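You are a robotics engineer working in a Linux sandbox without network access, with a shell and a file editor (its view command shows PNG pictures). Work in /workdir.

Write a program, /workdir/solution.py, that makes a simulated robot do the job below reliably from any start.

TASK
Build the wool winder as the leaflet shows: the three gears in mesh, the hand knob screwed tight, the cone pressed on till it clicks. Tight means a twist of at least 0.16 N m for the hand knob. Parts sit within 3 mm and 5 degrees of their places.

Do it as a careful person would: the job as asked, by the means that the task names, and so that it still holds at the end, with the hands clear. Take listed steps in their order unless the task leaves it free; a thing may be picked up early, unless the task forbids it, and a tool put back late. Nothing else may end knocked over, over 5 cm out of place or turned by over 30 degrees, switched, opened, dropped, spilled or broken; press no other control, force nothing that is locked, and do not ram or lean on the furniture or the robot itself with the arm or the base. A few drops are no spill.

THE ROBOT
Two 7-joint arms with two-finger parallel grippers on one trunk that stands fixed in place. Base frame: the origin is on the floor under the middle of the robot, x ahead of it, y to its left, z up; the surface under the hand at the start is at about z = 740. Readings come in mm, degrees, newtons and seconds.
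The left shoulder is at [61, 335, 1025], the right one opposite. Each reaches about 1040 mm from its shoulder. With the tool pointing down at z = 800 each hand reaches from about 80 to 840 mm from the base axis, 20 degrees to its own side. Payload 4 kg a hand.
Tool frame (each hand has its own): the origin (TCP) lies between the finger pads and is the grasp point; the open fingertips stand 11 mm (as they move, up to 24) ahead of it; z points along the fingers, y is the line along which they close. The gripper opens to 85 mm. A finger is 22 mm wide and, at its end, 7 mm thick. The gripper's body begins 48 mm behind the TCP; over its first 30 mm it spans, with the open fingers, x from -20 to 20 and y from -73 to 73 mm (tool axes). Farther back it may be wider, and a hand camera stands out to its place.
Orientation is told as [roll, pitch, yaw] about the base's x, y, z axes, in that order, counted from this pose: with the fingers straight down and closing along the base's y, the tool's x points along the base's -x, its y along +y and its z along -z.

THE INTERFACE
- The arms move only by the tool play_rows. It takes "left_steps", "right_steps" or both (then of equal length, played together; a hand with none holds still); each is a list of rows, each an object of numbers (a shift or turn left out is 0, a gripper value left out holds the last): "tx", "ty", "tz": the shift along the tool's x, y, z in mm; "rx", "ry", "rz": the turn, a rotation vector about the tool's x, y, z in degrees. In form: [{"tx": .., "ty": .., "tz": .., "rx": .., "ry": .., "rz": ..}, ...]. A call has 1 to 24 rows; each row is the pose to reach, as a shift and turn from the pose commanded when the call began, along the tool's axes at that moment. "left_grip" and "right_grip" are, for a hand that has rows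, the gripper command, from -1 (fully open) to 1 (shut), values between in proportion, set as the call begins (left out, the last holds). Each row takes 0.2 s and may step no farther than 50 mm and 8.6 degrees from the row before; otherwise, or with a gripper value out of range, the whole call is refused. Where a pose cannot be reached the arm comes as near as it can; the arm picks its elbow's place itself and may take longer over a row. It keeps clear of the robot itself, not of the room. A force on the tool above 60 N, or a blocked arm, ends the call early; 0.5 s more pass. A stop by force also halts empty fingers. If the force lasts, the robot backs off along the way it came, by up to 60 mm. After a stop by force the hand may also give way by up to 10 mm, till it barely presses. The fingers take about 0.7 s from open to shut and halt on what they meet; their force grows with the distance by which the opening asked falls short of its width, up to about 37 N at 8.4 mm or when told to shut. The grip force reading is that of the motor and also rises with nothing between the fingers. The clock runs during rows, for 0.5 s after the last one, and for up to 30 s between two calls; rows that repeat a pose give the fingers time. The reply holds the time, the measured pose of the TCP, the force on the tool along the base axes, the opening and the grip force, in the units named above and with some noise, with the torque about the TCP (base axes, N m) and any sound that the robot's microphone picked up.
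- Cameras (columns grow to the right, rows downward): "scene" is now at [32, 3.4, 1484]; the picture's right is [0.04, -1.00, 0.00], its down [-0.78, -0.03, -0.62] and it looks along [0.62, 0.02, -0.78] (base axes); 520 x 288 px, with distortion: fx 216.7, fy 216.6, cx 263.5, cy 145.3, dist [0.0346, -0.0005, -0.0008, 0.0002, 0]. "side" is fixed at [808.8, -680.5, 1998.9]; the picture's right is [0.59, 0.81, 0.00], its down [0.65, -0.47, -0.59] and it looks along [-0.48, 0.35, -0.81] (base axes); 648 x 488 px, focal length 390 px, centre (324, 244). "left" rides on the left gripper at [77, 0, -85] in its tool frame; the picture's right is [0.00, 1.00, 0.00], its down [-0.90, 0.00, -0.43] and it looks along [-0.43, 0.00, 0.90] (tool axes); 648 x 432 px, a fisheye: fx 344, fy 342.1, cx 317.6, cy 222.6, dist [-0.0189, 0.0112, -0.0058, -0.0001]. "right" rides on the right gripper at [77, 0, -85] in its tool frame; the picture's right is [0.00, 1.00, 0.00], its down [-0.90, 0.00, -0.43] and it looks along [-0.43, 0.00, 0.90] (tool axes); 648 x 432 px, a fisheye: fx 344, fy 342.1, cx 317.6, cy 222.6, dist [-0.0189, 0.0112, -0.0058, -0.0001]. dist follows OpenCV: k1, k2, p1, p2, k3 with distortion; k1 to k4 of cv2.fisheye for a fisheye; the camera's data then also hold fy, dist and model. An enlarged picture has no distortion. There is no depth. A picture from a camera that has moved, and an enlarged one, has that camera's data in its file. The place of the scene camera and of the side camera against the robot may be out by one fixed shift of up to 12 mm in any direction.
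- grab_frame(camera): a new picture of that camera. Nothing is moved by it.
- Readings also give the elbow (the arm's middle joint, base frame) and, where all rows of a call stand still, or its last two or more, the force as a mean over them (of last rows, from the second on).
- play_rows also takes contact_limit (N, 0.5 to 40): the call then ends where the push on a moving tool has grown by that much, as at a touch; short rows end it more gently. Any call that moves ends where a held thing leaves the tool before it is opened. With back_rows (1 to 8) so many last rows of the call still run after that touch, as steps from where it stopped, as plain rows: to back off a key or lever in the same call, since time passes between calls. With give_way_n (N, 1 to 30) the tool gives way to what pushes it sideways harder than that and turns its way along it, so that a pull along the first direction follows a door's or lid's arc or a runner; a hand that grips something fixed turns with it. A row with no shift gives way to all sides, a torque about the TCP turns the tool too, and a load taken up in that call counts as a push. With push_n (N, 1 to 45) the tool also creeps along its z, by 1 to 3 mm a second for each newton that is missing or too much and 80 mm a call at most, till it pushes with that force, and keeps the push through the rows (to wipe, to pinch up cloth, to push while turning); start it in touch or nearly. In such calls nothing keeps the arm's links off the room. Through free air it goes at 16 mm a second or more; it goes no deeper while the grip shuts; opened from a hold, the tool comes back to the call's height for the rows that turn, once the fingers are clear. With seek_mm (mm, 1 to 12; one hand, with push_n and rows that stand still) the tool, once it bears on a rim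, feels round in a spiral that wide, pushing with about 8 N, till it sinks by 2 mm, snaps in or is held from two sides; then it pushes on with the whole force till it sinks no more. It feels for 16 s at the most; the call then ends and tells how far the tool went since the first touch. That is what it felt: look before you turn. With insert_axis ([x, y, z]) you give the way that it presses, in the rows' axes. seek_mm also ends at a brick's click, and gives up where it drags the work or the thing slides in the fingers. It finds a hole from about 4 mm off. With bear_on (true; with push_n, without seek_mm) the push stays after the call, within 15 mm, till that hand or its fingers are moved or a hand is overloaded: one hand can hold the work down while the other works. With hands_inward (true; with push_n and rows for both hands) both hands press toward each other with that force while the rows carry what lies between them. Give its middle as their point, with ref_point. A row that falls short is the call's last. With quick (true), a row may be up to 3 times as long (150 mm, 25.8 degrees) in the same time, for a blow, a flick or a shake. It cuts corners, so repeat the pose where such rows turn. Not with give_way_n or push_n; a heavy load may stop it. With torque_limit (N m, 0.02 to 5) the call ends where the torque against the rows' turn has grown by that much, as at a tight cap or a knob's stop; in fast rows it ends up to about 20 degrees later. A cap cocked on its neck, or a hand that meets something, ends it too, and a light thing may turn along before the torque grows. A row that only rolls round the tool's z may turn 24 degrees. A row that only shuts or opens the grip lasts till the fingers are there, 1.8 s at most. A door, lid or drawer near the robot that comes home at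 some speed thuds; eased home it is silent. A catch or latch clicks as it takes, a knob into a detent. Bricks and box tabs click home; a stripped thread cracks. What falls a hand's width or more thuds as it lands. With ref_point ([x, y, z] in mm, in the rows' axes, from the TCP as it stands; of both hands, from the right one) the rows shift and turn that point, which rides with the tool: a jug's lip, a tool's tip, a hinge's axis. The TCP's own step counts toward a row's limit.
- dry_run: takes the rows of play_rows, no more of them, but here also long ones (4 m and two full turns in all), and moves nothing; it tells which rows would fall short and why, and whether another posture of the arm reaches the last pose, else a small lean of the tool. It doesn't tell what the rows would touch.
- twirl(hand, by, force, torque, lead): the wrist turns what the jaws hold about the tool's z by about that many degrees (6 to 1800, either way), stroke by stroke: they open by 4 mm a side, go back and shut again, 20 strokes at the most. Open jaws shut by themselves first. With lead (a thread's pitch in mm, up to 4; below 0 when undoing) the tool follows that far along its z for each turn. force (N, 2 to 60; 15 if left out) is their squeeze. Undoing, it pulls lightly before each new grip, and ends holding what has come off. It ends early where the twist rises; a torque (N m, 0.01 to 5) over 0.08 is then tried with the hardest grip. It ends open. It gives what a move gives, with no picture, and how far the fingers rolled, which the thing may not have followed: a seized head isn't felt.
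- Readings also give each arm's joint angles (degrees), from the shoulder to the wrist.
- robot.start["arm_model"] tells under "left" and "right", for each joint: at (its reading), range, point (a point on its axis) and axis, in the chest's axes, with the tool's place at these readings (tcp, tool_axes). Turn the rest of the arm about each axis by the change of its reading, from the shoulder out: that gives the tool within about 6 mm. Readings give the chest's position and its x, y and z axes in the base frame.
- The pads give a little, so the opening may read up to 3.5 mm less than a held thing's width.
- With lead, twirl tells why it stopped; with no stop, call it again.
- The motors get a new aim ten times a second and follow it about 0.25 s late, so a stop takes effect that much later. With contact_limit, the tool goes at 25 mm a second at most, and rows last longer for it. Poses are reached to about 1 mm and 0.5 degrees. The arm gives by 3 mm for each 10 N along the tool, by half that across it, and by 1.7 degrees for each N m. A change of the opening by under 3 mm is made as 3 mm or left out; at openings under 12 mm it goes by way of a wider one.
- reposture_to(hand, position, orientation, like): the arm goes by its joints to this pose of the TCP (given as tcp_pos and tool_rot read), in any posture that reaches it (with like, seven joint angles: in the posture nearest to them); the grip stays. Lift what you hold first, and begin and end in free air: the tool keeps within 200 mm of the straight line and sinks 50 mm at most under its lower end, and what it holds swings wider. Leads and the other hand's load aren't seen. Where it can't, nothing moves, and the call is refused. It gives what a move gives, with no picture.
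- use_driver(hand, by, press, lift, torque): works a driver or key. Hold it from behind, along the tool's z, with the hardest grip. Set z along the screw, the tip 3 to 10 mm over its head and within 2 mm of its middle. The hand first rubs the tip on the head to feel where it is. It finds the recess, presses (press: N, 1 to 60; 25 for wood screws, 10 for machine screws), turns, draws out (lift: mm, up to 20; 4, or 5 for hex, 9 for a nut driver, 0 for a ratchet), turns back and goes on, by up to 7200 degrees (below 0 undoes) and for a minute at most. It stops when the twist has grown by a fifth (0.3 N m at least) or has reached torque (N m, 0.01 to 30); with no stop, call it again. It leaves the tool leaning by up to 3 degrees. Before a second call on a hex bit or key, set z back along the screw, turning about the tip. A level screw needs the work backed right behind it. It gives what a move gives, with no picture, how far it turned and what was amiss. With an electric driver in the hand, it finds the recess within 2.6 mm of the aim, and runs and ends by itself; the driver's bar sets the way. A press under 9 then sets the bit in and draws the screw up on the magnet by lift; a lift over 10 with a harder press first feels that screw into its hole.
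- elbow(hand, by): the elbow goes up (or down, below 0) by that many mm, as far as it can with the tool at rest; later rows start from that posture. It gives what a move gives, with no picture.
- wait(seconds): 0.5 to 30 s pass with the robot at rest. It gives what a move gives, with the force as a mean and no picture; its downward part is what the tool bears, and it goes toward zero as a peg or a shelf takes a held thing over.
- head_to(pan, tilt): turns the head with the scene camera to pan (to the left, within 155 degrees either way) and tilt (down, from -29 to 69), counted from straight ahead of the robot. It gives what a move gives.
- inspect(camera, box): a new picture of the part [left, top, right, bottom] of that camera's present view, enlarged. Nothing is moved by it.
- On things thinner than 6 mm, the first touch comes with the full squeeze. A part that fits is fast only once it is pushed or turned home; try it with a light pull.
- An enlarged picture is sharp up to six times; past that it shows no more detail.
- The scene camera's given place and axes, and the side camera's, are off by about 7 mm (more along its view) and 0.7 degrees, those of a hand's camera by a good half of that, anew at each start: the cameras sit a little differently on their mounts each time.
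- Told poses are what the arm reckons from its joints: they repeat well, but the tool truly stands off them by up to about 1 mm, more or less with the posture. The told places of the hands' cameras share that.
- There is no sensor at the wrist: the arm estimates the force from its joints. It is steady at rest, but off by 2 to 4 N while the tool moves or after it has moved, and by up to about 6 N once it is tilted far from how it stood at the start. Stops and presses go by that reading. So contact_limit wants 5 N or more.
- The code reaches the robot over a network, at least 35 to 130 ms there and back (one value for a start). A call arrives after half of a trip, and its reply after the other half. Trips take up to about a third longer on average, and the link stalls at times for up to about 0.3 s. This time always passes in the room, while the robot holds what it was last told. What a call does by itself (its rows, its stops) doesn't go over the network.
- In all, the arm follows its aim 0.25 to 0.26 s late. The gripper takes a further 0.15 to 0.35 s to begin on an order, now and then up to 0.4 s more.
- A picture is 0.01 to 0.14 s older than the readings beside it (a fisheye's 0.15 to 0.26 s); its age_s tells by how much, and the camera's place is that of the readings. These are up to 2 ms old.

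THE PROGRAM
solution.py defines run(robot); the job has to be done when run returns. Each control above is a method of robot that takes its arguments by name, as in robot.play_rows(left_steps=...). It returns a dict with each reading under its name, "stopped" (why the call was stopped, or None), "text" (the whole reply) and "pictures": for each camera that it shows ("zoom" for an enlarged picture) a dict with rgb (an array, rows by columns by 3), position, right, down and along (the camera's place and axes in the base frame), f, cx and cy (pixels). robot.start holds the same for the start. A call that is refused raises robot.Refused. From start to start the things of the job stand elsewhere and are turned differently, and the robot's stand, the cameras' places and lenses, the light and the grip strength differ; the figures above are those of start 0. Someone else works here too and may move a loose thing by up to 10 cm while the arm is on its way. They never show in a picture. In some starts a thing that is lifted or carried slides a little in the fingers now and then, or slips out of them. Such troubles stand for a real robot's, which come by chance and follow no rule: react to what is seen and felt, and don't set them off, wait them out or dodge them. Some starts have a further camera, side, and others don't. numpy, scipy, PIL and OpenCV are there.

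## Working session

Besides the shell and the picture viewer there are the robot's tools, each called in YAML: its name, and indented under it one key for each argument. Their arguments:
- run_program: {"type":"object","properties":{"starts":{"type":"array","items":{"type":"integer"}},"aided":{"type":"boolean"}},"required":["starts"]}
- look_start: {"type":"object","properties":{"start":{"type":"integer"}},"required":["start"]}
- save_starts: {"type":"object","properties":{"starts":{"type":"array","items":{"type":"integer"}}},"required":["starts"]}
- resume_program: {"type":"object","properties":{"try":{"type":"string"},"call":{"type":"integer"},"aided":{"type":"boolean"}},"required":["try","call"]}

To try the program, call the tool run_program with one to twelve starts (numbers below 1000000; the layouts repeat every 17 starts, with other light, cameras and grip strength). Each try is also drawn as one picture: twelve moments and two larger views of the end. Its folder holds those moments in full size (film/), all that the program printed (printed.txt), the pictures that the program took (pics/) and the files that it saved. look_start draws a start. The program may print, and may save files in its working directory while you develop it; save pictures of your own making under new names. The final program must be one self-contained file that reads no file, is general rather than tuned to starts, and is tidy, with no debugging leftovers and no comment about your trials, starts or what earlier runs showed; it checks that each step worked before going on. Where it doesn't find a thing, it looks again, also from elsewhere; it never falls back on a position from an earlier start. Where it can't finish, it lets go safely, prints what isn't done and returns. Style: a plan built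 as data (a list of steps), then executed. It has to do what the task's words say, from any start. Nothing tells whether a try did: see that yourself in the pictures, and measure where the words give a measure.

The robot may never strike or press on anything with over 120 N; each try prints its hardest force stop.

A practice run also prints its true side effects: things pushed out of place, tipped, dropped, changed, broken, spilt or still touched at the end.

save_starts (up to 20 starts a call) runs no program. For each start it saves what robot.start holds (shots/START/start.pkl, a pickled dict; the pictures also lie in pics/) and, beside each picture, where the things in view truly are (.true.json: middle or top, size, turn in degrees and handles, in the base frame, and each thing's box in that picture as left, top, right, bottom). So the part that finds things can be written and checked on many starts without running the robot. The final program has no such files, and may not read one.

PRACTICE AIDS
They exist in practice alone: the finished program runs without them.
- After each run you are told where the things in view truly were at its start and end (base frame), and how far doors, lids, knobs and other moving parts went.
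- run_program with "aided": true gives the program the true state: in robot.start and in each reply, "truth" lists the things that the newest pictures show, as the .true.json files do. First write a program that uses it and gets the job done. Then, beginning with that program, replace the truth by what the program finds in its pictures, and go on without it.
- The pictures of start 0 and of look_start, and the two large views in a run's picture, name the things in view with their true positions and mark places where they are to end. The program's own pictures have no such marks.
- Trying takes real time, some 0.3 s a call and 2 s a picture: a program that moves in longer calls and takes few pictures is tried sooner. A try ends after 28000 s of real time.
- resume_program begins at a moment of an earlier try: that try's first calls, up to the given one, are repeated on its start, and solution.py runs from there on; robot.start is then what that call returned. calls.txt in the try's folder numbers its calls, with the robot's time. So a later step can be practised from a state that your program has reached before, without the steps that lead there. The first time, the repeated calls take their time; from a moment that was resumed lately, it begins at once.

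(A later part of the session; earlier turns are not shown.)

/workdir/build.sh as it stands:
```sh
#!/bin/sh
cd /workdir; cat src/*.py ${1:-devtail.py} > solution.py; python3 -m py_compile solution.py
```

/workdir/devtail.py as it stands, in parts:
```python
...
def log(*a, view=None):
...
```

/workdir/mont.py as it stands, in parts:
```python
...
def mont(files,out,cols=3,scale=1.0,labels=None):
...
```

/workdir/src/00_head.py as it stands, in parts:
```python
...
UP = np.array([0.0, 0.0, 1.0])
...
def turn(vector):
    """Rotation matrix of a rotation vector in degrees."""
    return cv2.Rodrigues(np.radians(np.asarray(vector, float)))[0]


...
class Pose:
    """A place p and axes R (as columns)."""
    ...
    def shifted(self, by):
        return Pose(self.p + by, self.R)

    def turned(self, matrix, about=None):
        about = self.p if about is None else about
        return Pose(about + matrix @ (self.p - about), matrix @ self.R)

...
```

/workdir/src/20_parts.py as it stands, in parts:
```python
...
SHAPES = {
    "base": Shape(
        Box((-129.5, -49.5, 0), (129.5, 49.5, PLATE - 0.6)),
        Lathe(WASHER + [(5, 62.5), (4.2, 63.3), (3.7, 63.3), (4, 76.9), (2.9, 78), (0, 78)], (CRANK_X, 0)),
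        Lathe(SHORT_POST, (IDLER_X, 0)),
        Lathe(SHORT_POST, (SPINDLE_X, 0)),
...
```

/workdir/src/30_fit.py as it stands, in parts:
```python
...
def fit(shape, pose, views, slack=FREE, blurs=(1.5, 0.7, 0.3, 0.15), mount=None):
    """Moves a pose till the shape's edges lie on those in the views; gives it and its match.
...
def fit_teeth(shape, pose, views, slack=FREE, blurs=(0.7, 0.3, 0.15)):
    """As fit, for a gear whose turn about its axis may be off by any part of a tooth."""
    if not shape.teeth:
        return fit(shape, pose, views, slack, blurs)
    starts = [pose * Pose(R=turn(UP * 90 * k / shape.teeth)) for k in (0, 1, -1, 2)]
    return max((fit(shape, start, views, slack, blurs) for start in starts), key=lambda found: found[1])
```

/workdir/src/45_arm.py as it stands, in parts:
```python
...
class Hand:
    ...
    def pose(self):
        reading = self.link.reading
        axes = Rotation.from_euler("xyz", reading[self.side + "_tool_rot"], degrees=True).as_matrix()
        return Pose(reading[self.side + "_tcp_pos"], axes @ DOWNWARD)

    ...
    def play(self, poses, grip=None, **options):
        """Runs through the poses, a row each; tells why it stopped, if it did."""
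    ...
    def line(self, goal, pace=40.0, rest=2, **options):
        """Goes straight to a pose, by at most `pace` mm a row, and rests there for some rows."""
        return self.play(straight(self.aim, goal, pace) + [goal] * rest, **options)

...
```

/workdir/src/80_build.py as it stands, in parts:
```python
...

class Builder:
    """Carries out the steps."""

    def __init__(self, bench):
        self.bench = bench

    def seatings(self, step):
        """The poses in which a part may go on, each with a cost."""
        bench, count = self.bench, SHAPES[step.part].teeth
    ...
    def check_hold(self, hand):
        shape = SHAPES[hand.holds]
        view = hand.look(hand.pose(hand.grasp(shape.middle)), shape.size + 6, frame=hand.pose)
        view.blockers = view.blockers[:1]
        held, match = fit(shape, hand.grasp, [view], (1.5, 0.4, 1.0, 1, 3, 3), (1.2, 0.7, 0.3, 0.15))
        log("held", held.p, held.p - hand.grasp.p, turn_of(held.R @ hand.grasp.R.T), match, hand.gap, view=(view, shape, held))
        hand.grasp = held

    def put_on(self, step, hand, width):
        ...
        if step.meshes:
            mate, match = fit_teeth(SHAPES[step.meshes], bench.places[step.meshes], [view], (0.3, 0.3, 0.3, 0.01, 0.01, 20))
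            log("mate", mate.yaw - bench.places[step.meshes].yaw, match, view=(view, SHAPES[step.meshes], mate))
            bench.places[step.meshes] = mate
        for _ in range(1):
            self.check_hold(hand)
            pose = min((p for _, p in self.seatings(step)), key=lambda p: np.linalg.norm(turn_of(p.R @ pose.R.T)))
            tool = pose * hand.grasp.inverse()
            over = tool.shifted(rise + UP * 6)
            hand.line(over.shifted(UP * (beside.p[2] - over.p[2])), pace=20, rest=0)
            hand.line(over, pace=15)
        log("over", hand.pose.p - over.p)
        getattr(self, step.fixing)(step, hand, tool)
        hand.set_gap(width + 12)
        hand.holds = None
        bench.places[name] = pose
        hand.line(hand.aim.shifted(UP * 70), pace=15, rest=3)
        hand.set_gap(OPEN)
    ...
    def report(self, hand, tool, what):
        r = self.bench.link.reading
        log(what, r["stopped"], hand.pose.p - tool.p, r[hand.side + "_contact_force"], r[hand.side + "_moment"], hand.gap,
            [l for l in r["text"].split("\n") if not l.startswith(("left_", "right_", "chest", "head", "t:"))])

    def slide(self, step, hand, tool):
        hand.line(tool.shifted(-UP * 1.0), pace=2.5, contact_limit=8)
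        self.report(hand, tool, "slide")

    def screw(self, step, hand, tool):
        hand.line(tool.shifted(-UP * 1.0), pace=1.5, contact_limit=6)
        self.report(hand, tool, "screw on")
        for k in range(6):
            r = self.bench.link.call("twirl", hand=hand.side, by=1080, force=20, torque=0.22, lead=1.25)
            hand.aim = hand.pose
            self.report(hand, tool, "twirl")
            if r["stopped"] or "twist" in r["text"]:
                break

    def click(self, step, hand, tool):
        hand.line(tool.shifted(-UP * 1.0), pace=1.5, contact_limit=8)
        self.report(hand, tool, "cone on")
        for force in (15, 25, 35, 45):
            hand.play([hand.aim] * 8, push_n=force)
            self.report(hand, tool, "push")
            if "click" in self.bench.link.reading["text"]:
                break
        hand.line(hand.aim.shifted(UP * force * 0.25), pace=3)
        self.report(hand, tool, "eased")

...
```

View /workdir/runs/009_start13/film.png

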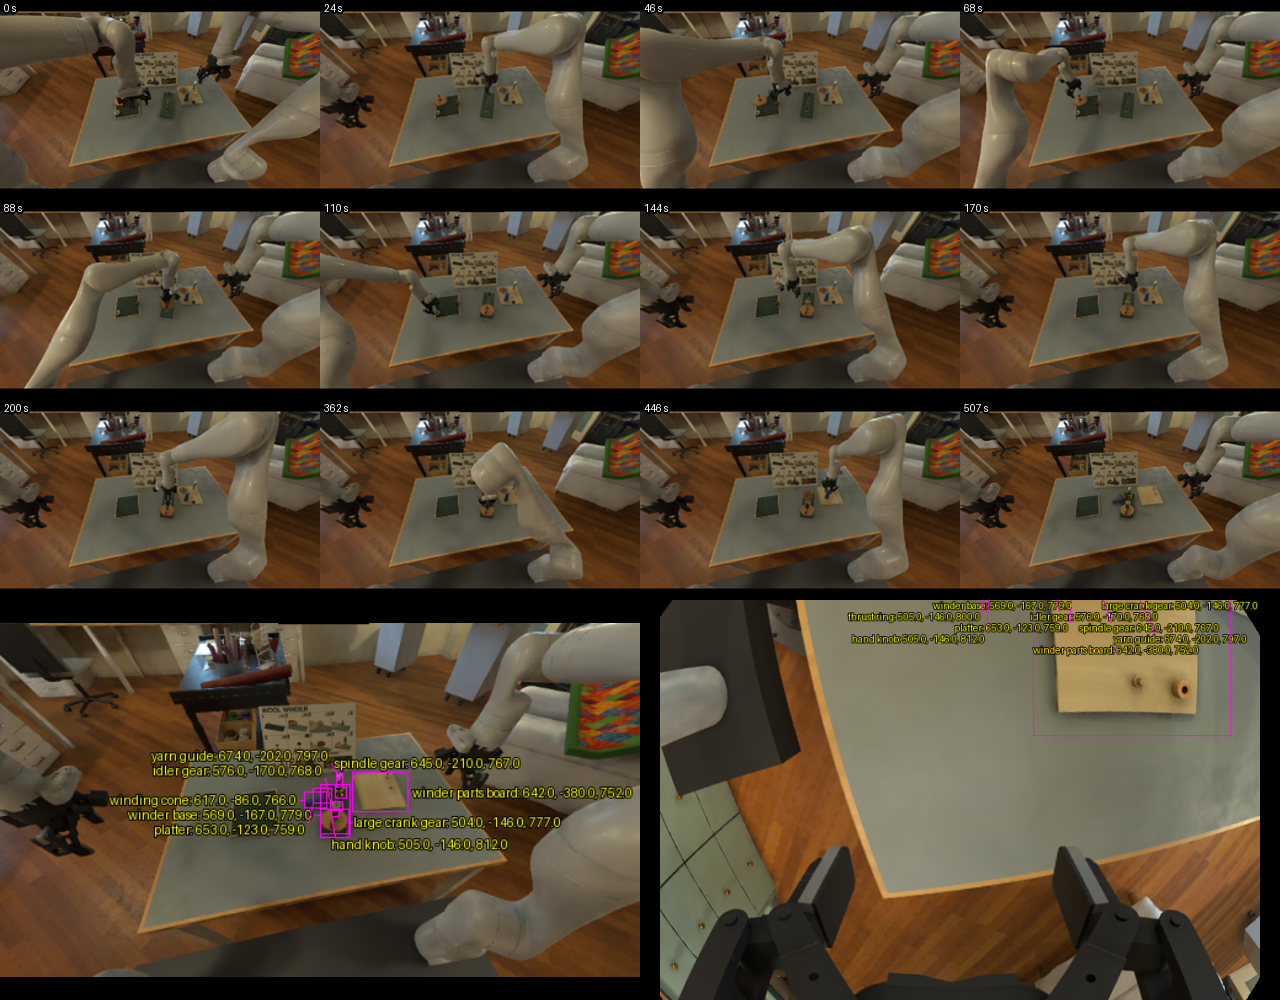

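```bash
cd /workdir && cat mont.py && python3 - <<'EOF'
from mont import mont
import glob
from PIL import Image
fs=[glob.glob('runs/009_start13/o%03d_*'%k)[0] for k in (18,21,29,33,36,44,45,46,49)]
ims=[Image.open(f).resize((500,500)) for f in fs]
W=Image.new('RGB',(1500,1500))
for i,im in enumerate(ims): W.paste(im,((i%3)*500,(i//3)*500))
W.save('v/a.png')
EOF
```

```text
import sys
from PIL import Image, ImageDraw
def mont(files,out,cols=3,scale=1.0,labels=None):
    ims=[Image.open(f).convert('RGB') if isinstance(f,str) else Image.fromarray(f) for f in files]
    ims=[i.resize((int(i.width*scale),int(i.height*scale)),Image.LANCZOS) for i in ims]
    w=max(i.width for i in ims);h=max(i.height for i in ims)
    rows=(len(ims)+cols-1)//cols
    M=Image.new('RGB',(w*cols,h*rows))
    for k,i in enumerate(ims):
        M.paste(i,((k%cols)*w,(k//cols)*h))
        l=labels[k] if labels else (files[k][-28:] if isinstance(files[k],str) else str(k))
        ImageDraw.Draw(M).text(((k%cols)*w+3,(k//cols)*h+3),l,fill=(255,255,0))
    M.save(out)
if __name__=='__main__':
    mont(sys.argv[4:],sys.argv[1],int(sys.argv[2]),float(sys.argv[3]))
```

View /workdir/v/a.png

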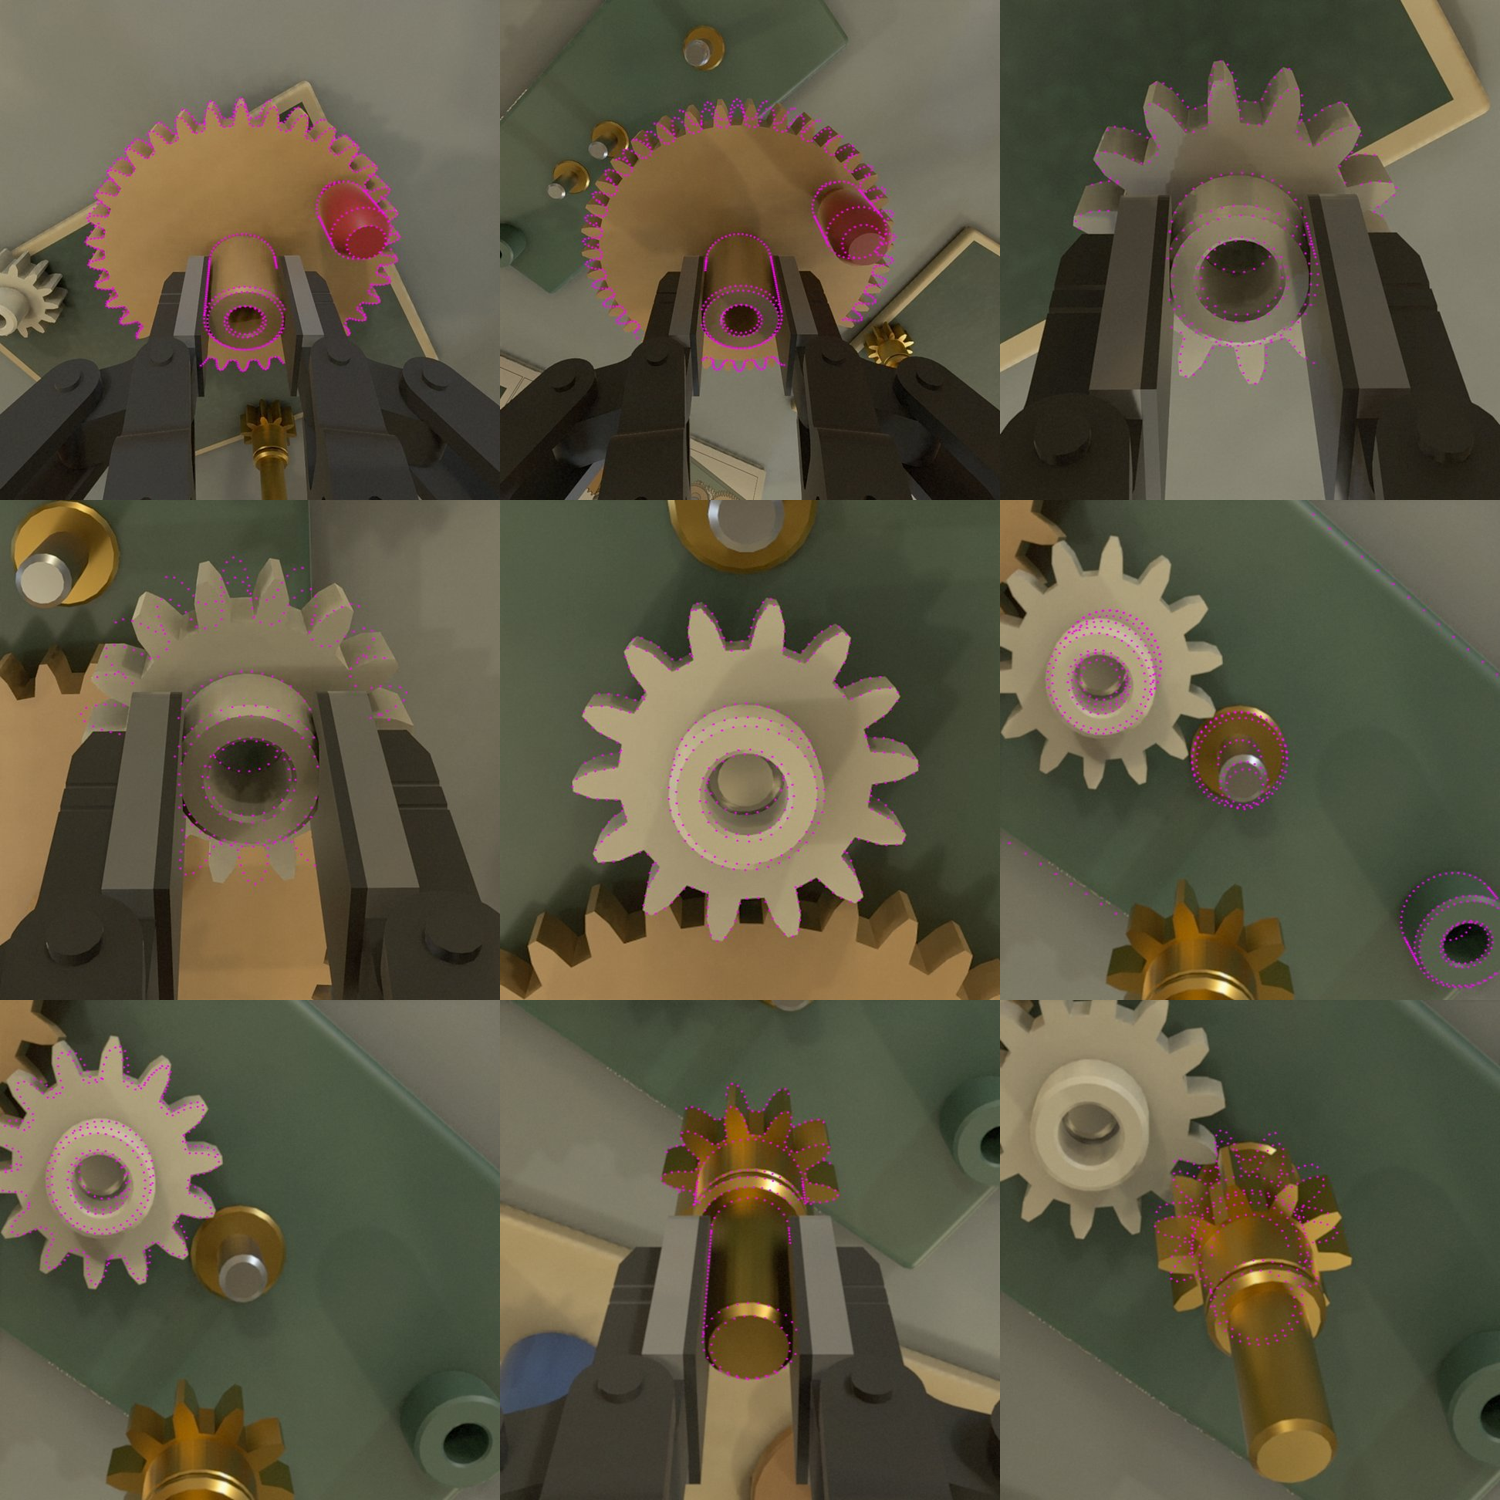

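```bash
cd /workdir && python3 - <<'EOF'
from mont import mont
import pickle, numpy as np
ims=[];lab=[]
for s in (0,2,4,7,10,12,14,16):
    st=pickle.load(open(f'shots/{s}/start.pkl','rb'))
    for c in ('left','right'):
        ims.append(st['pictures'][c]['rgb']); lab.append(f'{s} {c}')
mont(ims,'v/a.png',4,0.75,lab)
EOF
```

```text
(no output)
```

View /workdir/v/a.png

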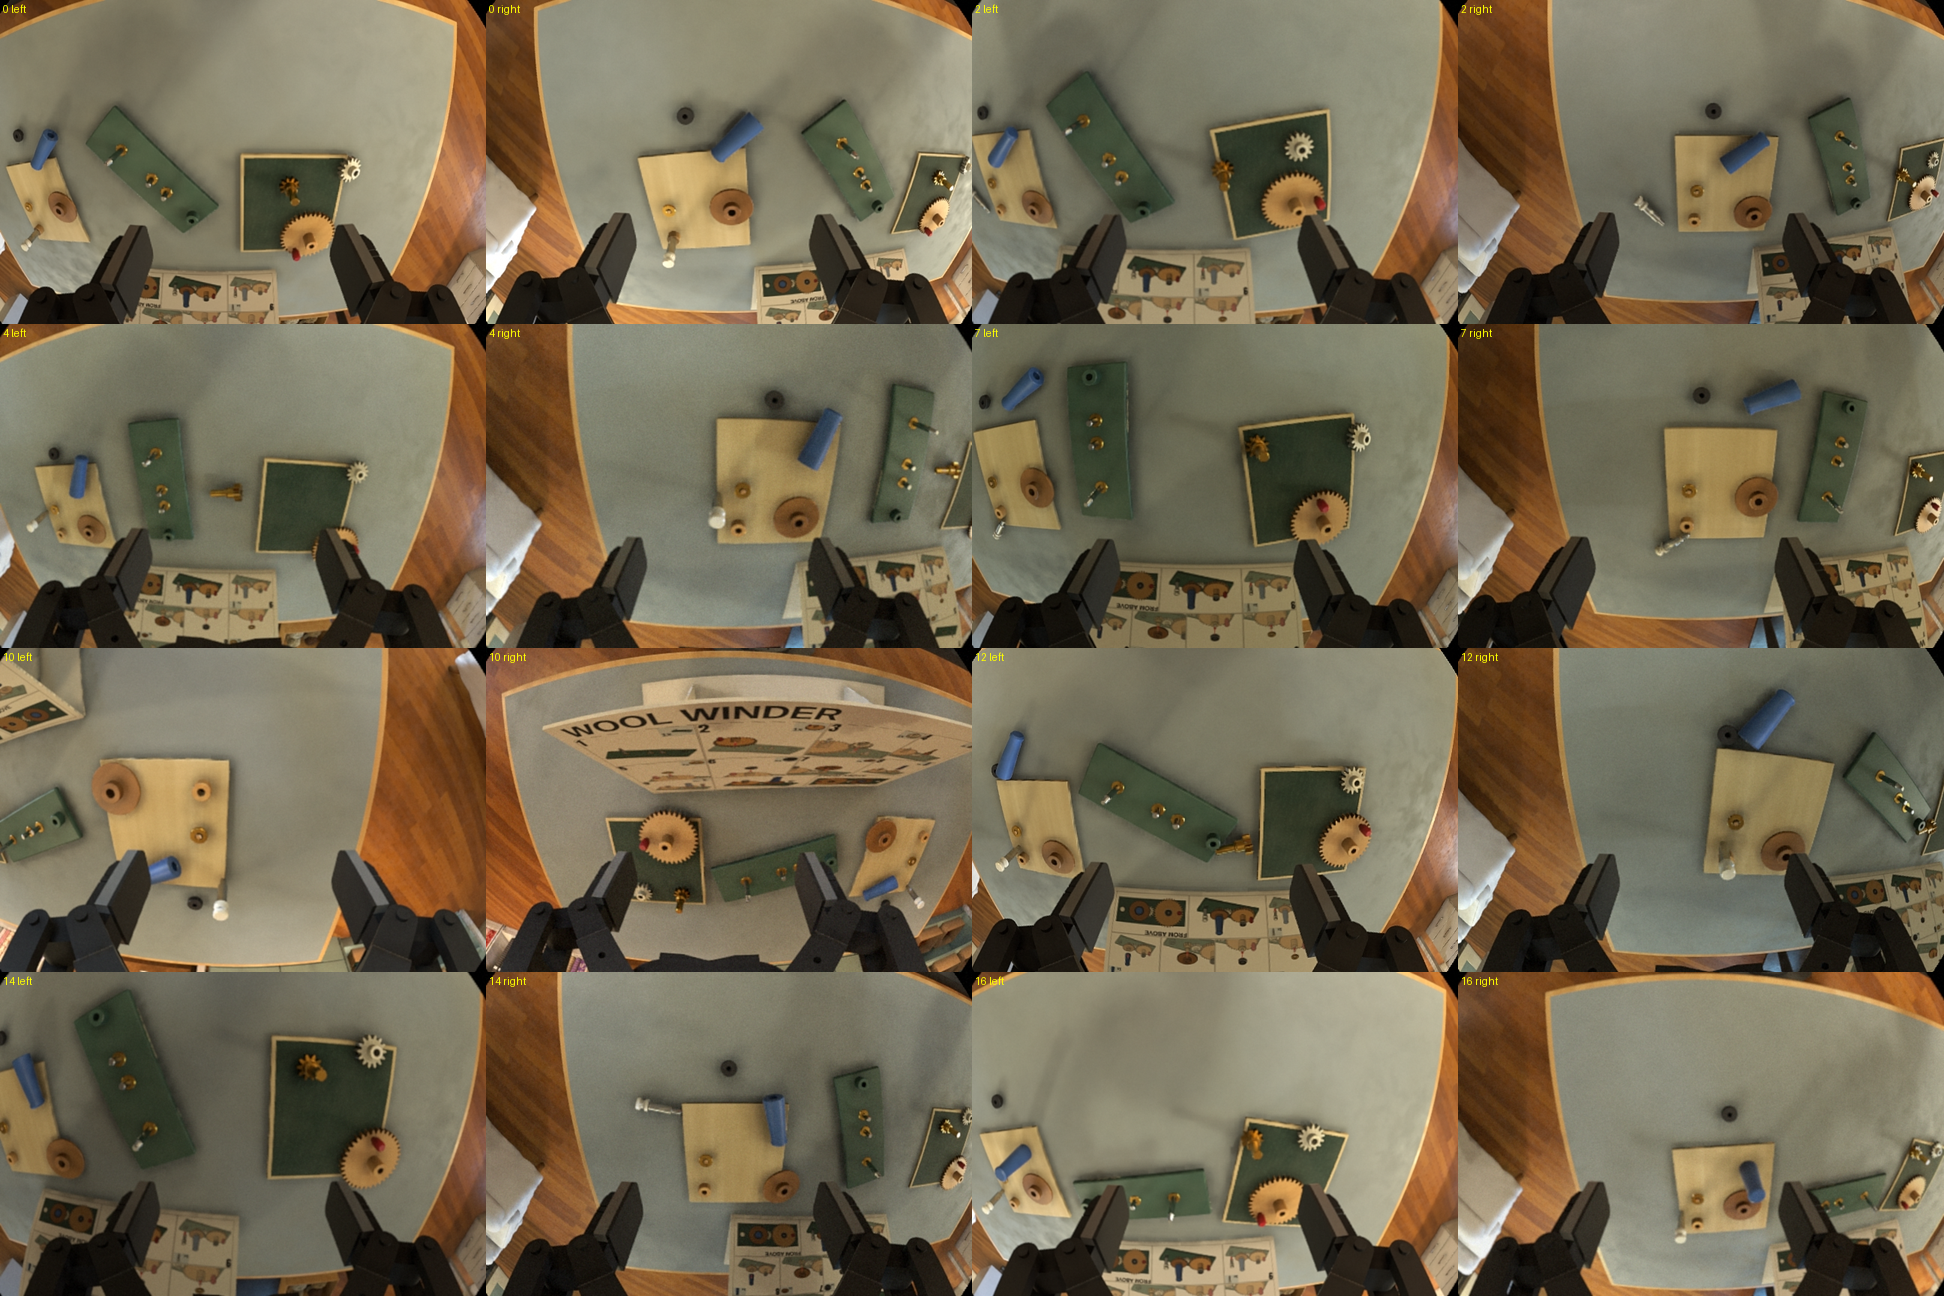

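```bash
cd /workdir && python3 - <<'EOF'
p='src/80_build.py'; s=open(p).read()
s=s.replace("held, match = fit(shape, hand.grasp, [view], (1.5, 0.4, 1.0, 1, 3, 3), (1.2, 0.7, 0.3, 0.15))","held, match = fit_teeth(shape, hand.grasp, [view], (1.5, 0.4, 0.7, 1, 3, 5), (1.2, 0.7, 0.3, 0.15))")
old=s[s.index('    def slide(self'):s.index('    def screw(self')]
new='''    def slide(self, step, hand, tool, short=1.5):
        for attempt in range(5):
            goal = Pose(np.r_[hand.aim.p[:2], tool.p[2] - 1.0], hand.aim.R)
            hand.line(goal, pace=2.5, contact_limit=8)
            self.report(hand, tool, "slide")
            left = hand.pose.p[2] - tool.p[2]
            if left < short:
                return
            if step.meshes and left < 13.5:
                pitch = 360 / SHAPES[step.part].teeth
                centre = hand.aim(hand.grasp.p)
                rows = [hand.aim.turned(turn(UP * pitch * k / 12), centre) for k in (0, 0, 1, 2, 3, 4, 5, 6, 5, 4, 3, 2, 1, 0, -1, -2, -3, -4, -5, -6)]
                hand.play(rows, push_n=7)
                self.report(hand, tool, "wiggle")
            else:
                hand.play([hand.aim] * 2, push_n=9, seek_mm=4, insert_axis=(-UP @ hand.aim.R).tolist())
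                self.report(hand, tool, "seek")
            if hand.pose.p[2] - tool.p[2] < short:
                return

'''
s=s.replace(old,new)
s=s.replace("""            over = tool.shifted(rise + UP * 6)
""","""            over = tool.shifted(rise + UP * 6 + ERR.get(name, 0))
""")
s=s.replace("class Builder:","ERR = {'crank gear': np.array([2.5,0,0]), 'spindle gear': np.array([0,2.5,0]), 'platter': np.array([-2,2,0])}\nclass Builder:")
s=s.replace("""        hand.line(tool.shifted(-UP * 1.0), pace=1.5, contact_limit=8)
        self.report(hand, tool, "cone on")
        for force in (15, 25, 35, 45):
            hand.play([hand.aim] * 8, push_n=force)""","""        hand.line(tool.shifted(-UP * 1.0), pace=1.5, contact_limit=6)
        self.report(hand, tool, "cone on")
        for force in (10, 15, 20, 25, 30, 35, 45):
            hand.play([hand.aim] * 8, push_n=force, insert_axis=(-UP @ hand.aim.R).tolist())""")
s=s.replace('''[l for l in r["text"].split("\\n") if not l.startswith(("left_", "right_", "chest", "head", "t:"))])''','''[l[:200] for l in r["text"].split("\\n") if not l.startswith(("left_", "right_", "chest", "head", "t:", "left joints", "right joints"))])''').replace('log(what, r["stopped"], hand','log(what, hand')
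open(p,'w').write(s)
p='src/60_bench.py'; s=open(p).read()
import re
s=re.sub(r'            log\("carry".*\n','',s)
open(p,'w').write(s)
EOF
./build.sh
```

```text
(no output)
```

run_program:
  starts: [13]
  aided: true

```text
start 13: the program ran to its end; ended at 496 s after 186 calls; force stops 0; side effects: none; picture: runs/010_start13/film.png
truly, at the start (base frame, mm): winder base middle [569.0, -167.0, 779.0], turned -18.0 degrees; large crank gear middle [677.0, 222.0, 769.0], turned -169.0 degrees; idler gear middle [557.0, 242.0, 760.0], turned -63.0 degrees; spindle gear middle [619.0, 84.0, 778.0], turned 39.0 degrees; thrust ring middle [638.0, -435.0, 757.0], turned -95.0 degrees; platter middle [700.0, -345.0, 758.0], turned -95.0 degrees; yarn guide middle [707.0, -446.0, 790.0], turned -95.0 degrees; hand knob middle [545.0, -382.0, 756.0], turned -166.0 degrees; winding cone middle [586.0, -330.0, 793.0], turned -95.0 degrees; gear board middle [621.0, 165.0, 744.0], turned -90.0 degrees; winder parts board middle [642.0, -380.0, 752.0], turned -95.0 degrees
truly, at the end (base frame, mm): winder base middle [565.0, -179.0, 779.0], turned -24.0 degrees; large crank gear middle [503.0, -151.0, 777.0], turned -26.0 degrees; idler gear middle [571.0, -182.0, 768.0], turned 23.0 degrees; spindle gear middle [604.0, -196.0, 786.0], turned -3.0 degrees; thrust ring middle [503.0, -151.0, 800.0], turned -54.0 degrees; platter middle [647.0, -353.0, 758.0], turned -96.0 degrees; yarn guide middle [673.0, -202.0, 795.0], turned -61.0 degrees; hand knob middle [502.0, -152.0, 816.0], turned 38.0 degrees; winding cone middle [654.0, -120.0, 763.0], turned -19.0 degrees; winder parts board middle [642.0, -380.0, 752.0], turned -95.0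 degrees
ars again, or is held from two sides; the commanded pose is now the measured one']
#66 slide [ 7.38 11.11 18.06] [-1.8, -0.8, 0.4] [0.31, -0.22, -0.14] 0.0 ["stopped in row 4 (right hand): the force on the tool changed by as much as was asked; the commanded pose now lies on the row's line, as far along as the tool got"]
#67 seek [  7.98  18.01 -13.94] [-1.5, 0.3, 1.9] [0.04, -0.04, 0.11] 0.0 ['the right tool went since the first touch: [-0.5, 6.7, -31.9]', 'stopped in row 2 (right hand): it sank and bears again, or is held from two sides; the commanded pose is now the measured one']
#68 SEATED platter [0.26 0.22 0.35] 2.89 -0.72 0.07
#69 take winding cone right ('top', 57, 0) 53.88 [ 585.95 -330.28  748.06] 0.34 [-0.05 -0.28  0.06] 0.73
#70 down None [ 0.54  0.44 -0.29]
#71 gap 30.8 29.88 48.0
#72 held [-0.21  0.92 81.96] [0.3  0.21 0.22] [-0.07  0.08  4.6 ] 0.44 30.8
#73 base [ 569.65 -168.24  739.87] -18.38 [-0.01 -0.71  0.03] 0.06
#74 held [-0.62  0.78 81.98] [-0.42 -0.14  0.01] [-0.08 -0.01 -5.28] 0.42 30.8
#75 over [-0.27  0.51 -0.45]
#76 cone on [ 0.43  0.71 11.85] [-1.6, -1.2, 1.2] [0.18, -0.16, -0.06] 30.8 ["stopped in row 8 (right hand): the force on the tool changed by as much as was asked; the commanded pose now lies on the row's line, as far along as the tool got"]
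#77 push [ 0.53  0.61 11.85] [-1.9, -1.0, 9.8] [0.2, 0.02, 0.0] 30.8 []
#78 push [ 1.13  0.51 12.05] [-3.1, -0.7, 13.7] [0.03, -0.01, 0.03] 30.8 []
#79 push [ 1.83  0.61 12.05] [-4.3, -1.1, 20.7] [-0.09, 0.08, 0.0] 30.8 []
#80 push [ 2.43  0.81 11.55] [-3.7, -1.1, 24.7] [-0.17, 0.0, 0.05] 30.8 []
#81 push [ 4.23  1.51 11.05] [-2.8, -1.3, 29.7] [-0.21, -0.03, 0.23] 30.8 []
#82 push [ 4.53  2.01 10.65] [-3.2, -0.2, 34.2] [-0.17, 0.08, 0.22] 30.8 []
#83 push [ 4.63  2.91 10.25] [-4.8, -0.7, 44.3] [-0.36, 0.33, 0.12] 31.2 []
#84 eased [4.73 2.31 9.95] [-1.6, -0.1, 27.8] [-0.1, -0.06, 0.14] 31.2 []
#85 SEATED winding cone [1.93 2.59 7.31] 3.63 3.22 0.2
#86 take yarn guide right ('top', 59, 0) 45.6 [ 707.67 -446.7   751.1 ] 0.07 [ 0.67 -0.7   2.1 ] 0.72
#87 down None [ 0.2   0.   -0.31]
#88 gap 22.0 21.6 48.2
#89 held [-0.57  0.2  85.29] [-0.33  0.12  0.8 ] [-0.05 -0.38  0.92] 0.51 22.0
#90 base [ 568.47 -168.43  739.91] -18.07 [-0.99  0.37  0.04] 0.07
#91 held [-0.76  0.69 85.12] [-0.18  0.48 -0.17] [-0.19  0.01 -0.16] 0.53 22.0
#92 over [-0.06 -0.19  0.17]
#93 slide [ 0.34 -0.19  0.47] [-0.9, -0.5, 3.3] [0.26, 0.08, -0.09] 22.0 []
#94 SEATED yarn guide [-0.66 -0.21  0.93] 0.49 5.68 0.62
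```

```bash
cd /workdir && cut -c1-330 runs/010_start13/printed.txt | grep -v -E ' (down|gap|over) '
```

```text
#1 unwound right [ 444.2 -343.1 1144.6] [-12.0, 10.2, -12.5, 77.4, 2.4, 92.7, 77.4]
#2 calibrate right [ 569.11 -167.69  740.  ] -18.17 0.34 [ 0.94  3.68 -8.72] [-0.17 -0.28 -0.12]
#3 calibrate left [ 569.84 -168.    740.  ] -18.23 0.39 [-3.27 -2.76  8.05] [ 0.18 -0.05  0.05]
#4 take crank gear left ('top', 19, 0) 48.0 [677.98 221.62 747.78] 0.21 [ 0.98 -0.38 -0.22] 0.79
#7 held [-0.03  1.01 44.57] [-0.05  1.33  0.05] [0.02 0.01 0.01] 0.69 24.1
#8 base [ 570.13 -167.85  739.84] -18.25 [ 0.3   0.16 -0.16] 0.6
#9 held [-0.41 -0.27 44.71] [-0.38 -1.28  0.14] [-0.03  0.03 -0.01] 0.77 24.1
#11 slide [ 2.31  0.18 61.55] [-0.5, 1.7, 1.0] [-0.25, -0.15, 0.04] 24.1 ["stopped in row 6 (left hand): the force on the tool changed by as much as was asked; the commanded pose now lies on the row's line, as far along as the tool got"]
#12 seek [-0.59  0.78 -0.05] [1.4, 1.7, 1.4] [0.0, 0.21, -0.04] 24.1 ['the left tool went since the first touch: [-2.7, 0.7, -61.6]', 'stopped in row 2 (left hand): it sank and bears again, or is held from two sides; the commanded pose is now the measured one']
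#13 SEATED crank gear [-0.39  0.53  0.03] 0.23 -0.08 0.81
#14 take idler gear left ('top', 14, 12) 44.0 [557.59 241.26 747.75] 0.08 [ 0.59 -0.74 -0.25] 0.83
#17 held [-3.16 -0.39 39.19] [ 0.03 -0.75  0.26] [ 0.21  0.14 -0.39] 0.74 19.6
#18 base [ 569.73 -168.35  739.59] -18.15 [-0.4  -0.48 -0.25] 0.7
#19 mate 0.0 0.84
#20 held [-2.35  0.32 39.72] [0.81 0.71 0.53] [ 0.12  0.05 -0.09] 0.73 19.6
#22 slide [ 0.33 -0.18 -0.24] [-1.5, 2.5, 3.4] [-0.14, -0.28, 0.21] 18.9 []
#23 SEATED idler gear [ 0.16 -0.32  0.44] 0.13 7.34 0.8
#24 take spindle gear right ('top', 36, 0) 38.0 [619.    82.98 747.89] 0.08 [-0.   -1.02 -0.11] 0.78
#27 held [ 0.1  -0.25 62.14] [ 0.49 -0.46 -0.37] [ 0.17 -0.11  0.22] 0.74 14.0
#28 base [ 569.29 -167.68  739.41] -18.16 [-0.45  0.65 -0.18] 0.49
#29 mate -0.02 0.79
#30 held [-0.03  0.06 62.73] [-0.13  0.31  0.59] [0.34 0.39 0.22] 0.7 14.0
#32 slide [ 0.19  2.65 22.37] [-1.3, -0.4, 0.4] [0.03, -0.08, 0.08] 14.0 ["stopped in row 6 (right hand): the force on the tool changed by as much as was asked; the commanded pose now lies on the row's line, as far along as the tool got"]
#33 seek [0.29 0.35 0.07] [-1.1, 0.4, 0.2] [-0.12, -0.2, -0.07] 13.7 ['the right tool went since the first touch: [0.1, -2.6, -22.1]', 'stopped in row 2 (right hand): it sank and bears again, or is held from two sides; the commanded pose is now the measured one']
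#34 SEATED spindle gear [-0.05  0.01  0.3 ] 0.08 -1.6 0.74
#35 take thrust ring right ('top', 0.3, 0) 50.0 [ 637.93 -435.22  754.78] 0.78 [-0.07 -0.22 -0.22] 0.69
#38 held [-0.62  0.37 24.81] [-0.11  0.42 -0.82] [0.33 0.27 0.07] 0.77 25.6
#39 base [ 569.24 -166.94  739.62] -18.03 [-0.09  0.59  0.2 ] 0.36
#40 held [-0.83  0.24 24.56] [-0.21 -0.13 -0.26] [-0.12 -0.11 -0.06] 0.73 25.6
#42 slide [ 0.46 -0.07  0.23] [-2.3, -0.8, 2.7] [0.07, -0.34, 0.02] 25.6 []
#43 SEATED thrust ring [0.34 0.06 0.01] 0.34 0.99 0.66
#44 take hand knob right ('top', 6, 0) 51.79 [ 544.86 -382.02  747.95] 0.19 [-0.14 -0.02 -0.05] 0.63
#47 held [-0.11  0.3  31.56] [-0.06  0.77  0.21] [ 0.29 -0.25  1.13] 0.69 27.9
#48 base [ 569.4 -167.   740. ] -18.41 [0.3  0.37 0.38] 0.35
#49 held [-0.3   0.32 31.58] [-0.2   0.02  0.03] [-0.27  0.09 -0.21] 0.69 27.9
#51 screw on [ 0.12  0.16 13.72] [-1.7, -0.8, 0.7] [0.1, -0.39, 0.16] 27.9 ["stopped in row 9 (right hand): the force on the tool changed by as much as was asked; the commanded pose now lies on the row's line, as far along as the tool got"]
#52 twirl [ 0.42  0.46 10.92] [-0.5, 0.0, -0.6] [0.12, 0.05, -0.01] 41.6 ['fingers rolled: 1010.0', 'strokes: 6']
#53 twirl [ 0.42  0.46 13.52] [-0.6, -1.1, 0.4] [0.2, -0.05, 0.11] 0.0 ['fingers rolled: 244.0', 'strokes: 3', 'stopped: the grip shut on nothing']
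#54 SEATED hand knob [-0.6  -0.62  4.58] 0.42 1.67 0.6
#55 take platter right ('top', 8, 0) 56.0 [ 700.11 -344.77  747.89] 0.31 [ 0.11  0.23 -0.11] 0.63
#58 held [-0.19  0.45 32.71] [-0.14  0.29 -0.2 ] [-0.45  3.25  0.4 ] 0.05 0.0
#59 base [ 569.65 -167.57  739.84] -18.32 [ 0.26 -0.5  -0.16] 0.37
#60 held [ 0.77  0.3  32.32] [ 0.96 -0.15 -0.4 ] [ 1.14  3.05 -2.78] 0.1 0.0
#62 slide [-1.92  1.81 24.56] [-1.6, -0.3, 1.0] [0.04, -0.21, 0.09] 0.0 ["stopped in row 9 (right hand): the force on the tool changed by as much as was asked; the commanded pose now lies on the row's line, as far along as the tool got"]
#63 seek [ 2.88  3.71 24.26] [-2.1, -0.7, 7.1] [-0.03, 0.0, 0.04] 0.0 ['the right tool went since the first touch: [4.6, 2.2, -0.3]']
#64 slide [ 2.68  3.51 24.16] [-1.6, -0.4, -0.3] [0.09, -0.16, -0.04] 0.0 ["stopped in row 4 (right hand): the force on the tool changed by as much as was asked; the commanded pose now lies on the row's line, as far along as the tool got"]
#65 seek [ 6.98 10.81 18.16] [-1.4, -0.9, 1.3] [0.44, -0.19, -0.13] 0.0 ['the right tool went since the first touch: [4.3, 7.1, -6.0]', 'stopped in row 2 (right hand): it sank and bears again, or is held from two sides; the commanded pose is now the measured one']
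#66 slide [ 7.38 11.11 18.06] [-1.8, -0.8, 0.4] [0.31, -0.22, -0.14] 0.0 ["stopped in row 4 (right hand): the force on the tool changed by as much as was asked; the commanded pose now lies on the row's line, as far along as the tool got"]
#67 seek [  7.98  18.01 -13.94] [-1.5, 0.3, 1.9] [0.04, -0.04, 0.11] 0.0 ['the right tool went since the first touch: [-0.5, 6.7, -31.9]', 'stopped in row 2 (right hand): it sank and bears again, or is held from two sides; the commanded pose is now the measured one']
#68 SEATED platter [0.26 0.22 0.35] 2.89 -0.72 0.07
#69 take winding cone right ('top', 57, 0) 53.88 [ 585.95 -330.28  748.06] 0.34 [-0.05 -0.28  0.06] 0.73
#72 held [-0.21  0.92 81.96] [0.3  0.21 0.22] [-0.07  0.08  4.6 ] 0.44 30.8
#73 base [ 569.65 -168.24  739.87] -18.38 [-0.01 -0.71  0.03] 0.06
#74 held [-0.62  0.78 81.98] [-0.42 -0.14  0.01] [-0.08 -0.01 -5.28] 0.42 30.8
#76 cone on [ 0.43  0.71 11.85] [-1.6, -1.2, 1.2] [0.18, -0.16, -0.06] 30.8 ["stopped in row 8 (right hand): the force on the tool changed by as much as was asked; the commanded pose now lies on the row's line, as far along as the tool got"]
#77 push [ 0.53  0.61 11.85] [-1.9, -1.0, 9.8] [0.2, 0.02, 0.0] 30.8 []
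#78 push [ 1.13  0.51 12.05] [-3.1, -0.7, 13.7] [0.03, -0.01, 0.03] 30.8 []
#79 push [ 1.83  0.61 12.05] [-4.3, -1.1, 20.7] [-0.09, 0.08, 0.0] 30.8 []
#80 push [ 2.43  0.81 11.55] [-3.7, -1.1, 24.7] [-0.17, 0.0, 0.05] 30.8 []
#81 push [ 4.23  1.51 11.05] [-2.8, -1.3, 29.7] [-0.21, -0.03, 0.23] 30.8 []
#82 push [ 4.53  2.01 10.65] [-3.2, -0.2, 34.2] [-0.17, 0.08, 0.22] 30.8 []
#83 push [ 4.63  2.91 10.25] [-4.8, -0.7, 44.3] [-0.36, 0.33, 0.12] 31.2 []
#84 eased [4.73 2.31 9.95] [-1.6, -0.1, 27.8] [-0.1, -0.06, 0.14] 31.2 []
#85 SEATED winding cone [1.93 2.59 7.31] 3.63 3.22 0.2
#86 take yarn guide right ('top', 59, 0) 45.6 [ 707.67 -446.7   751.1 ] 0.07 [ 0.67 -0.7   2.1 ] 0.72
#89 held [-0.57  0.2  85.29] [-0.33  0.12  0.8 ] [-0.05 -0.38  0.92] 0.51 22.0
#90 base [ 568.47 -168.43  739.91] -18.07 [-0.99  0.37  0.04] 0.07
#91 held [-0.76  0.69 85.12] [-0.18  0.48 -0.17] [-0.19  0.01 -0.16] 0.53 22.0
#93 slide [ 0.34 -0.19  0.47] [-0.9, -0.5, 3.3] [0.26, 0.08, -0.09] 22.0 []
#94 SEATED yarn guide [-0.66 -0.21  0.93] 0.49 5.68 0.62
```

```bash
cd /workdir && cut -c1-200 runs/010_start13/printed.txt | sed -n '54,60p'; python3 mont.py v/a.png 3 0.7 runs/010_start13/o054* runs/010_start13/o055* runs/010_start13/o058* runs/010_start13/o039* runs/010_start13/o048* runs/010_start13/o094*
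```

```text
#54 SEATED hand knob [-0.6  -0.62  4.58] 0.42 1.67 0.6
#55 take platter right ('top', 8, 0) 56.0 [ 700.11 -344.77  747.89] 0.31 [ 0.11  0.23 -0.11] 0.63
#56 down None [0.12 0.03 0.3 ]
#57 gap 0.0 32.0 36.1
#58 held [-0.19  0.45 32.71] [-0.14  0.29 -0.2 ] [-0.45  3.25  0.4 ] 0.05 0.0
#59 base [ 569.65 -167.57  739.84] -18.32 [ 0.26 -0.5  -0.16] 0.37
#60 held [ 0.77  0.3  32.32] [ 0.96 -0.15 -0.4 ] [ 1.14  3.05 -2.78] 0.1 0.0
```

View /workdir/v/a.png

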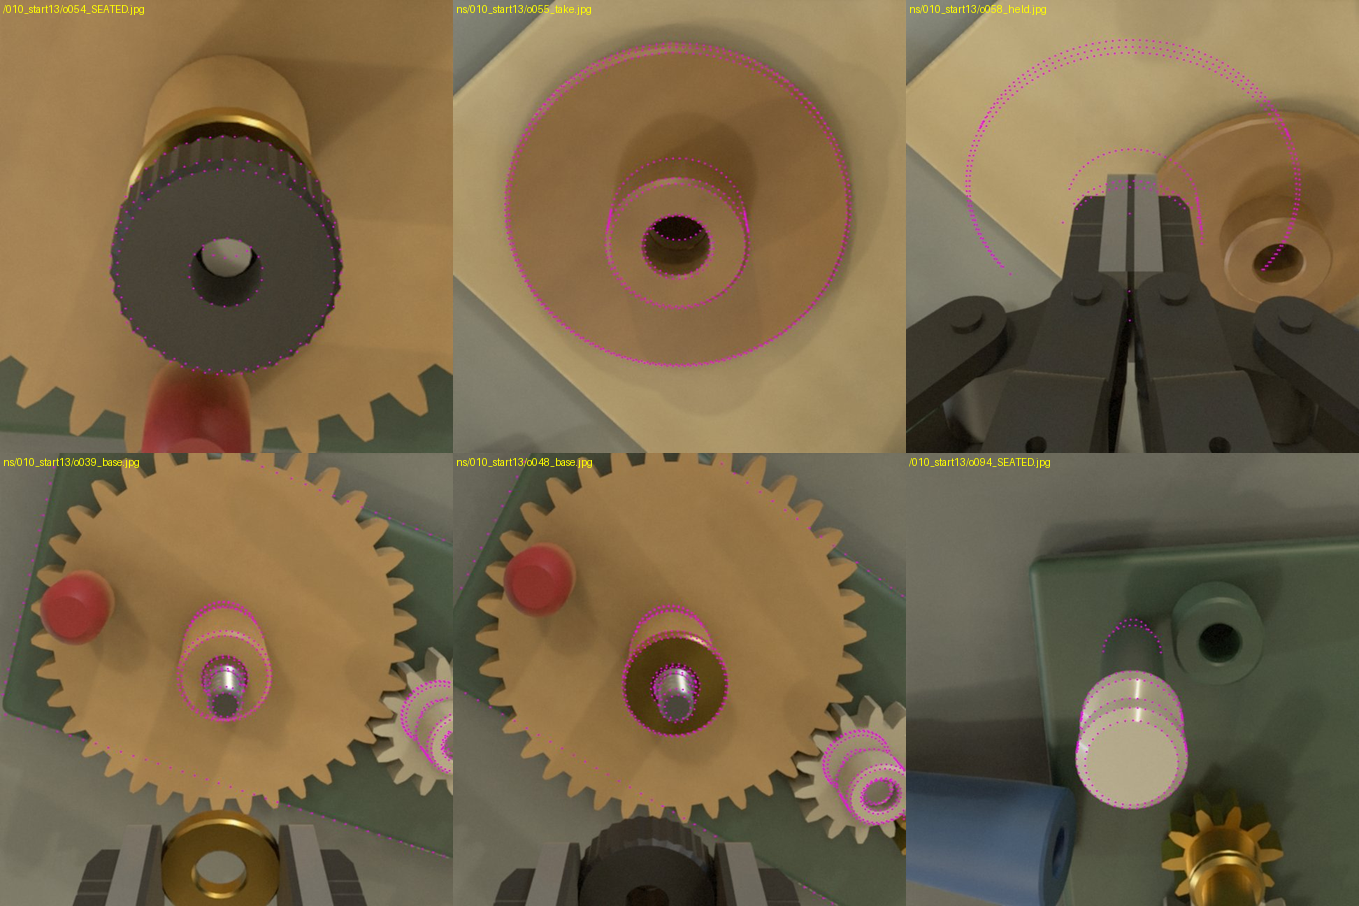

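```bash
cd /workdir && grep -n twirl runs/009_start13/calls.txt; cat > solution.py <<'EOF'
import numpy as np
def run(robot):
    def tr(r):
        r2=robot.grab_frame(camera='right')
        return [(t['name'][:9],t['centre'],t['yaw'],t['foot_top_z']) for t in r2['truth'] if t['name'] in('hand knob','winder base')]
    r=robot.play_rows(right_steps=[{}]*5,right_grip=1)
    print(r['right_finger_gap'],r['right_moment'],tr(r))
    for k in range(14):
        r=robot.play_rows(right_steps=[{'rz':1.5},{'rz':1.5},{'rz':1.5},{'rz':1.5}])
        print(k,r['right_tool_rot'],r['right_moment'],r['right_contact_force'],r['right_finger_gap'],tr(r), [l for l in r['text'].split('\n') if 'sound' in l or 'heard' in l])
EOF
```

```text
113:113 288.4 s twirl
114:114 362.5 s twirl
115:115 401.4 s twirl
```

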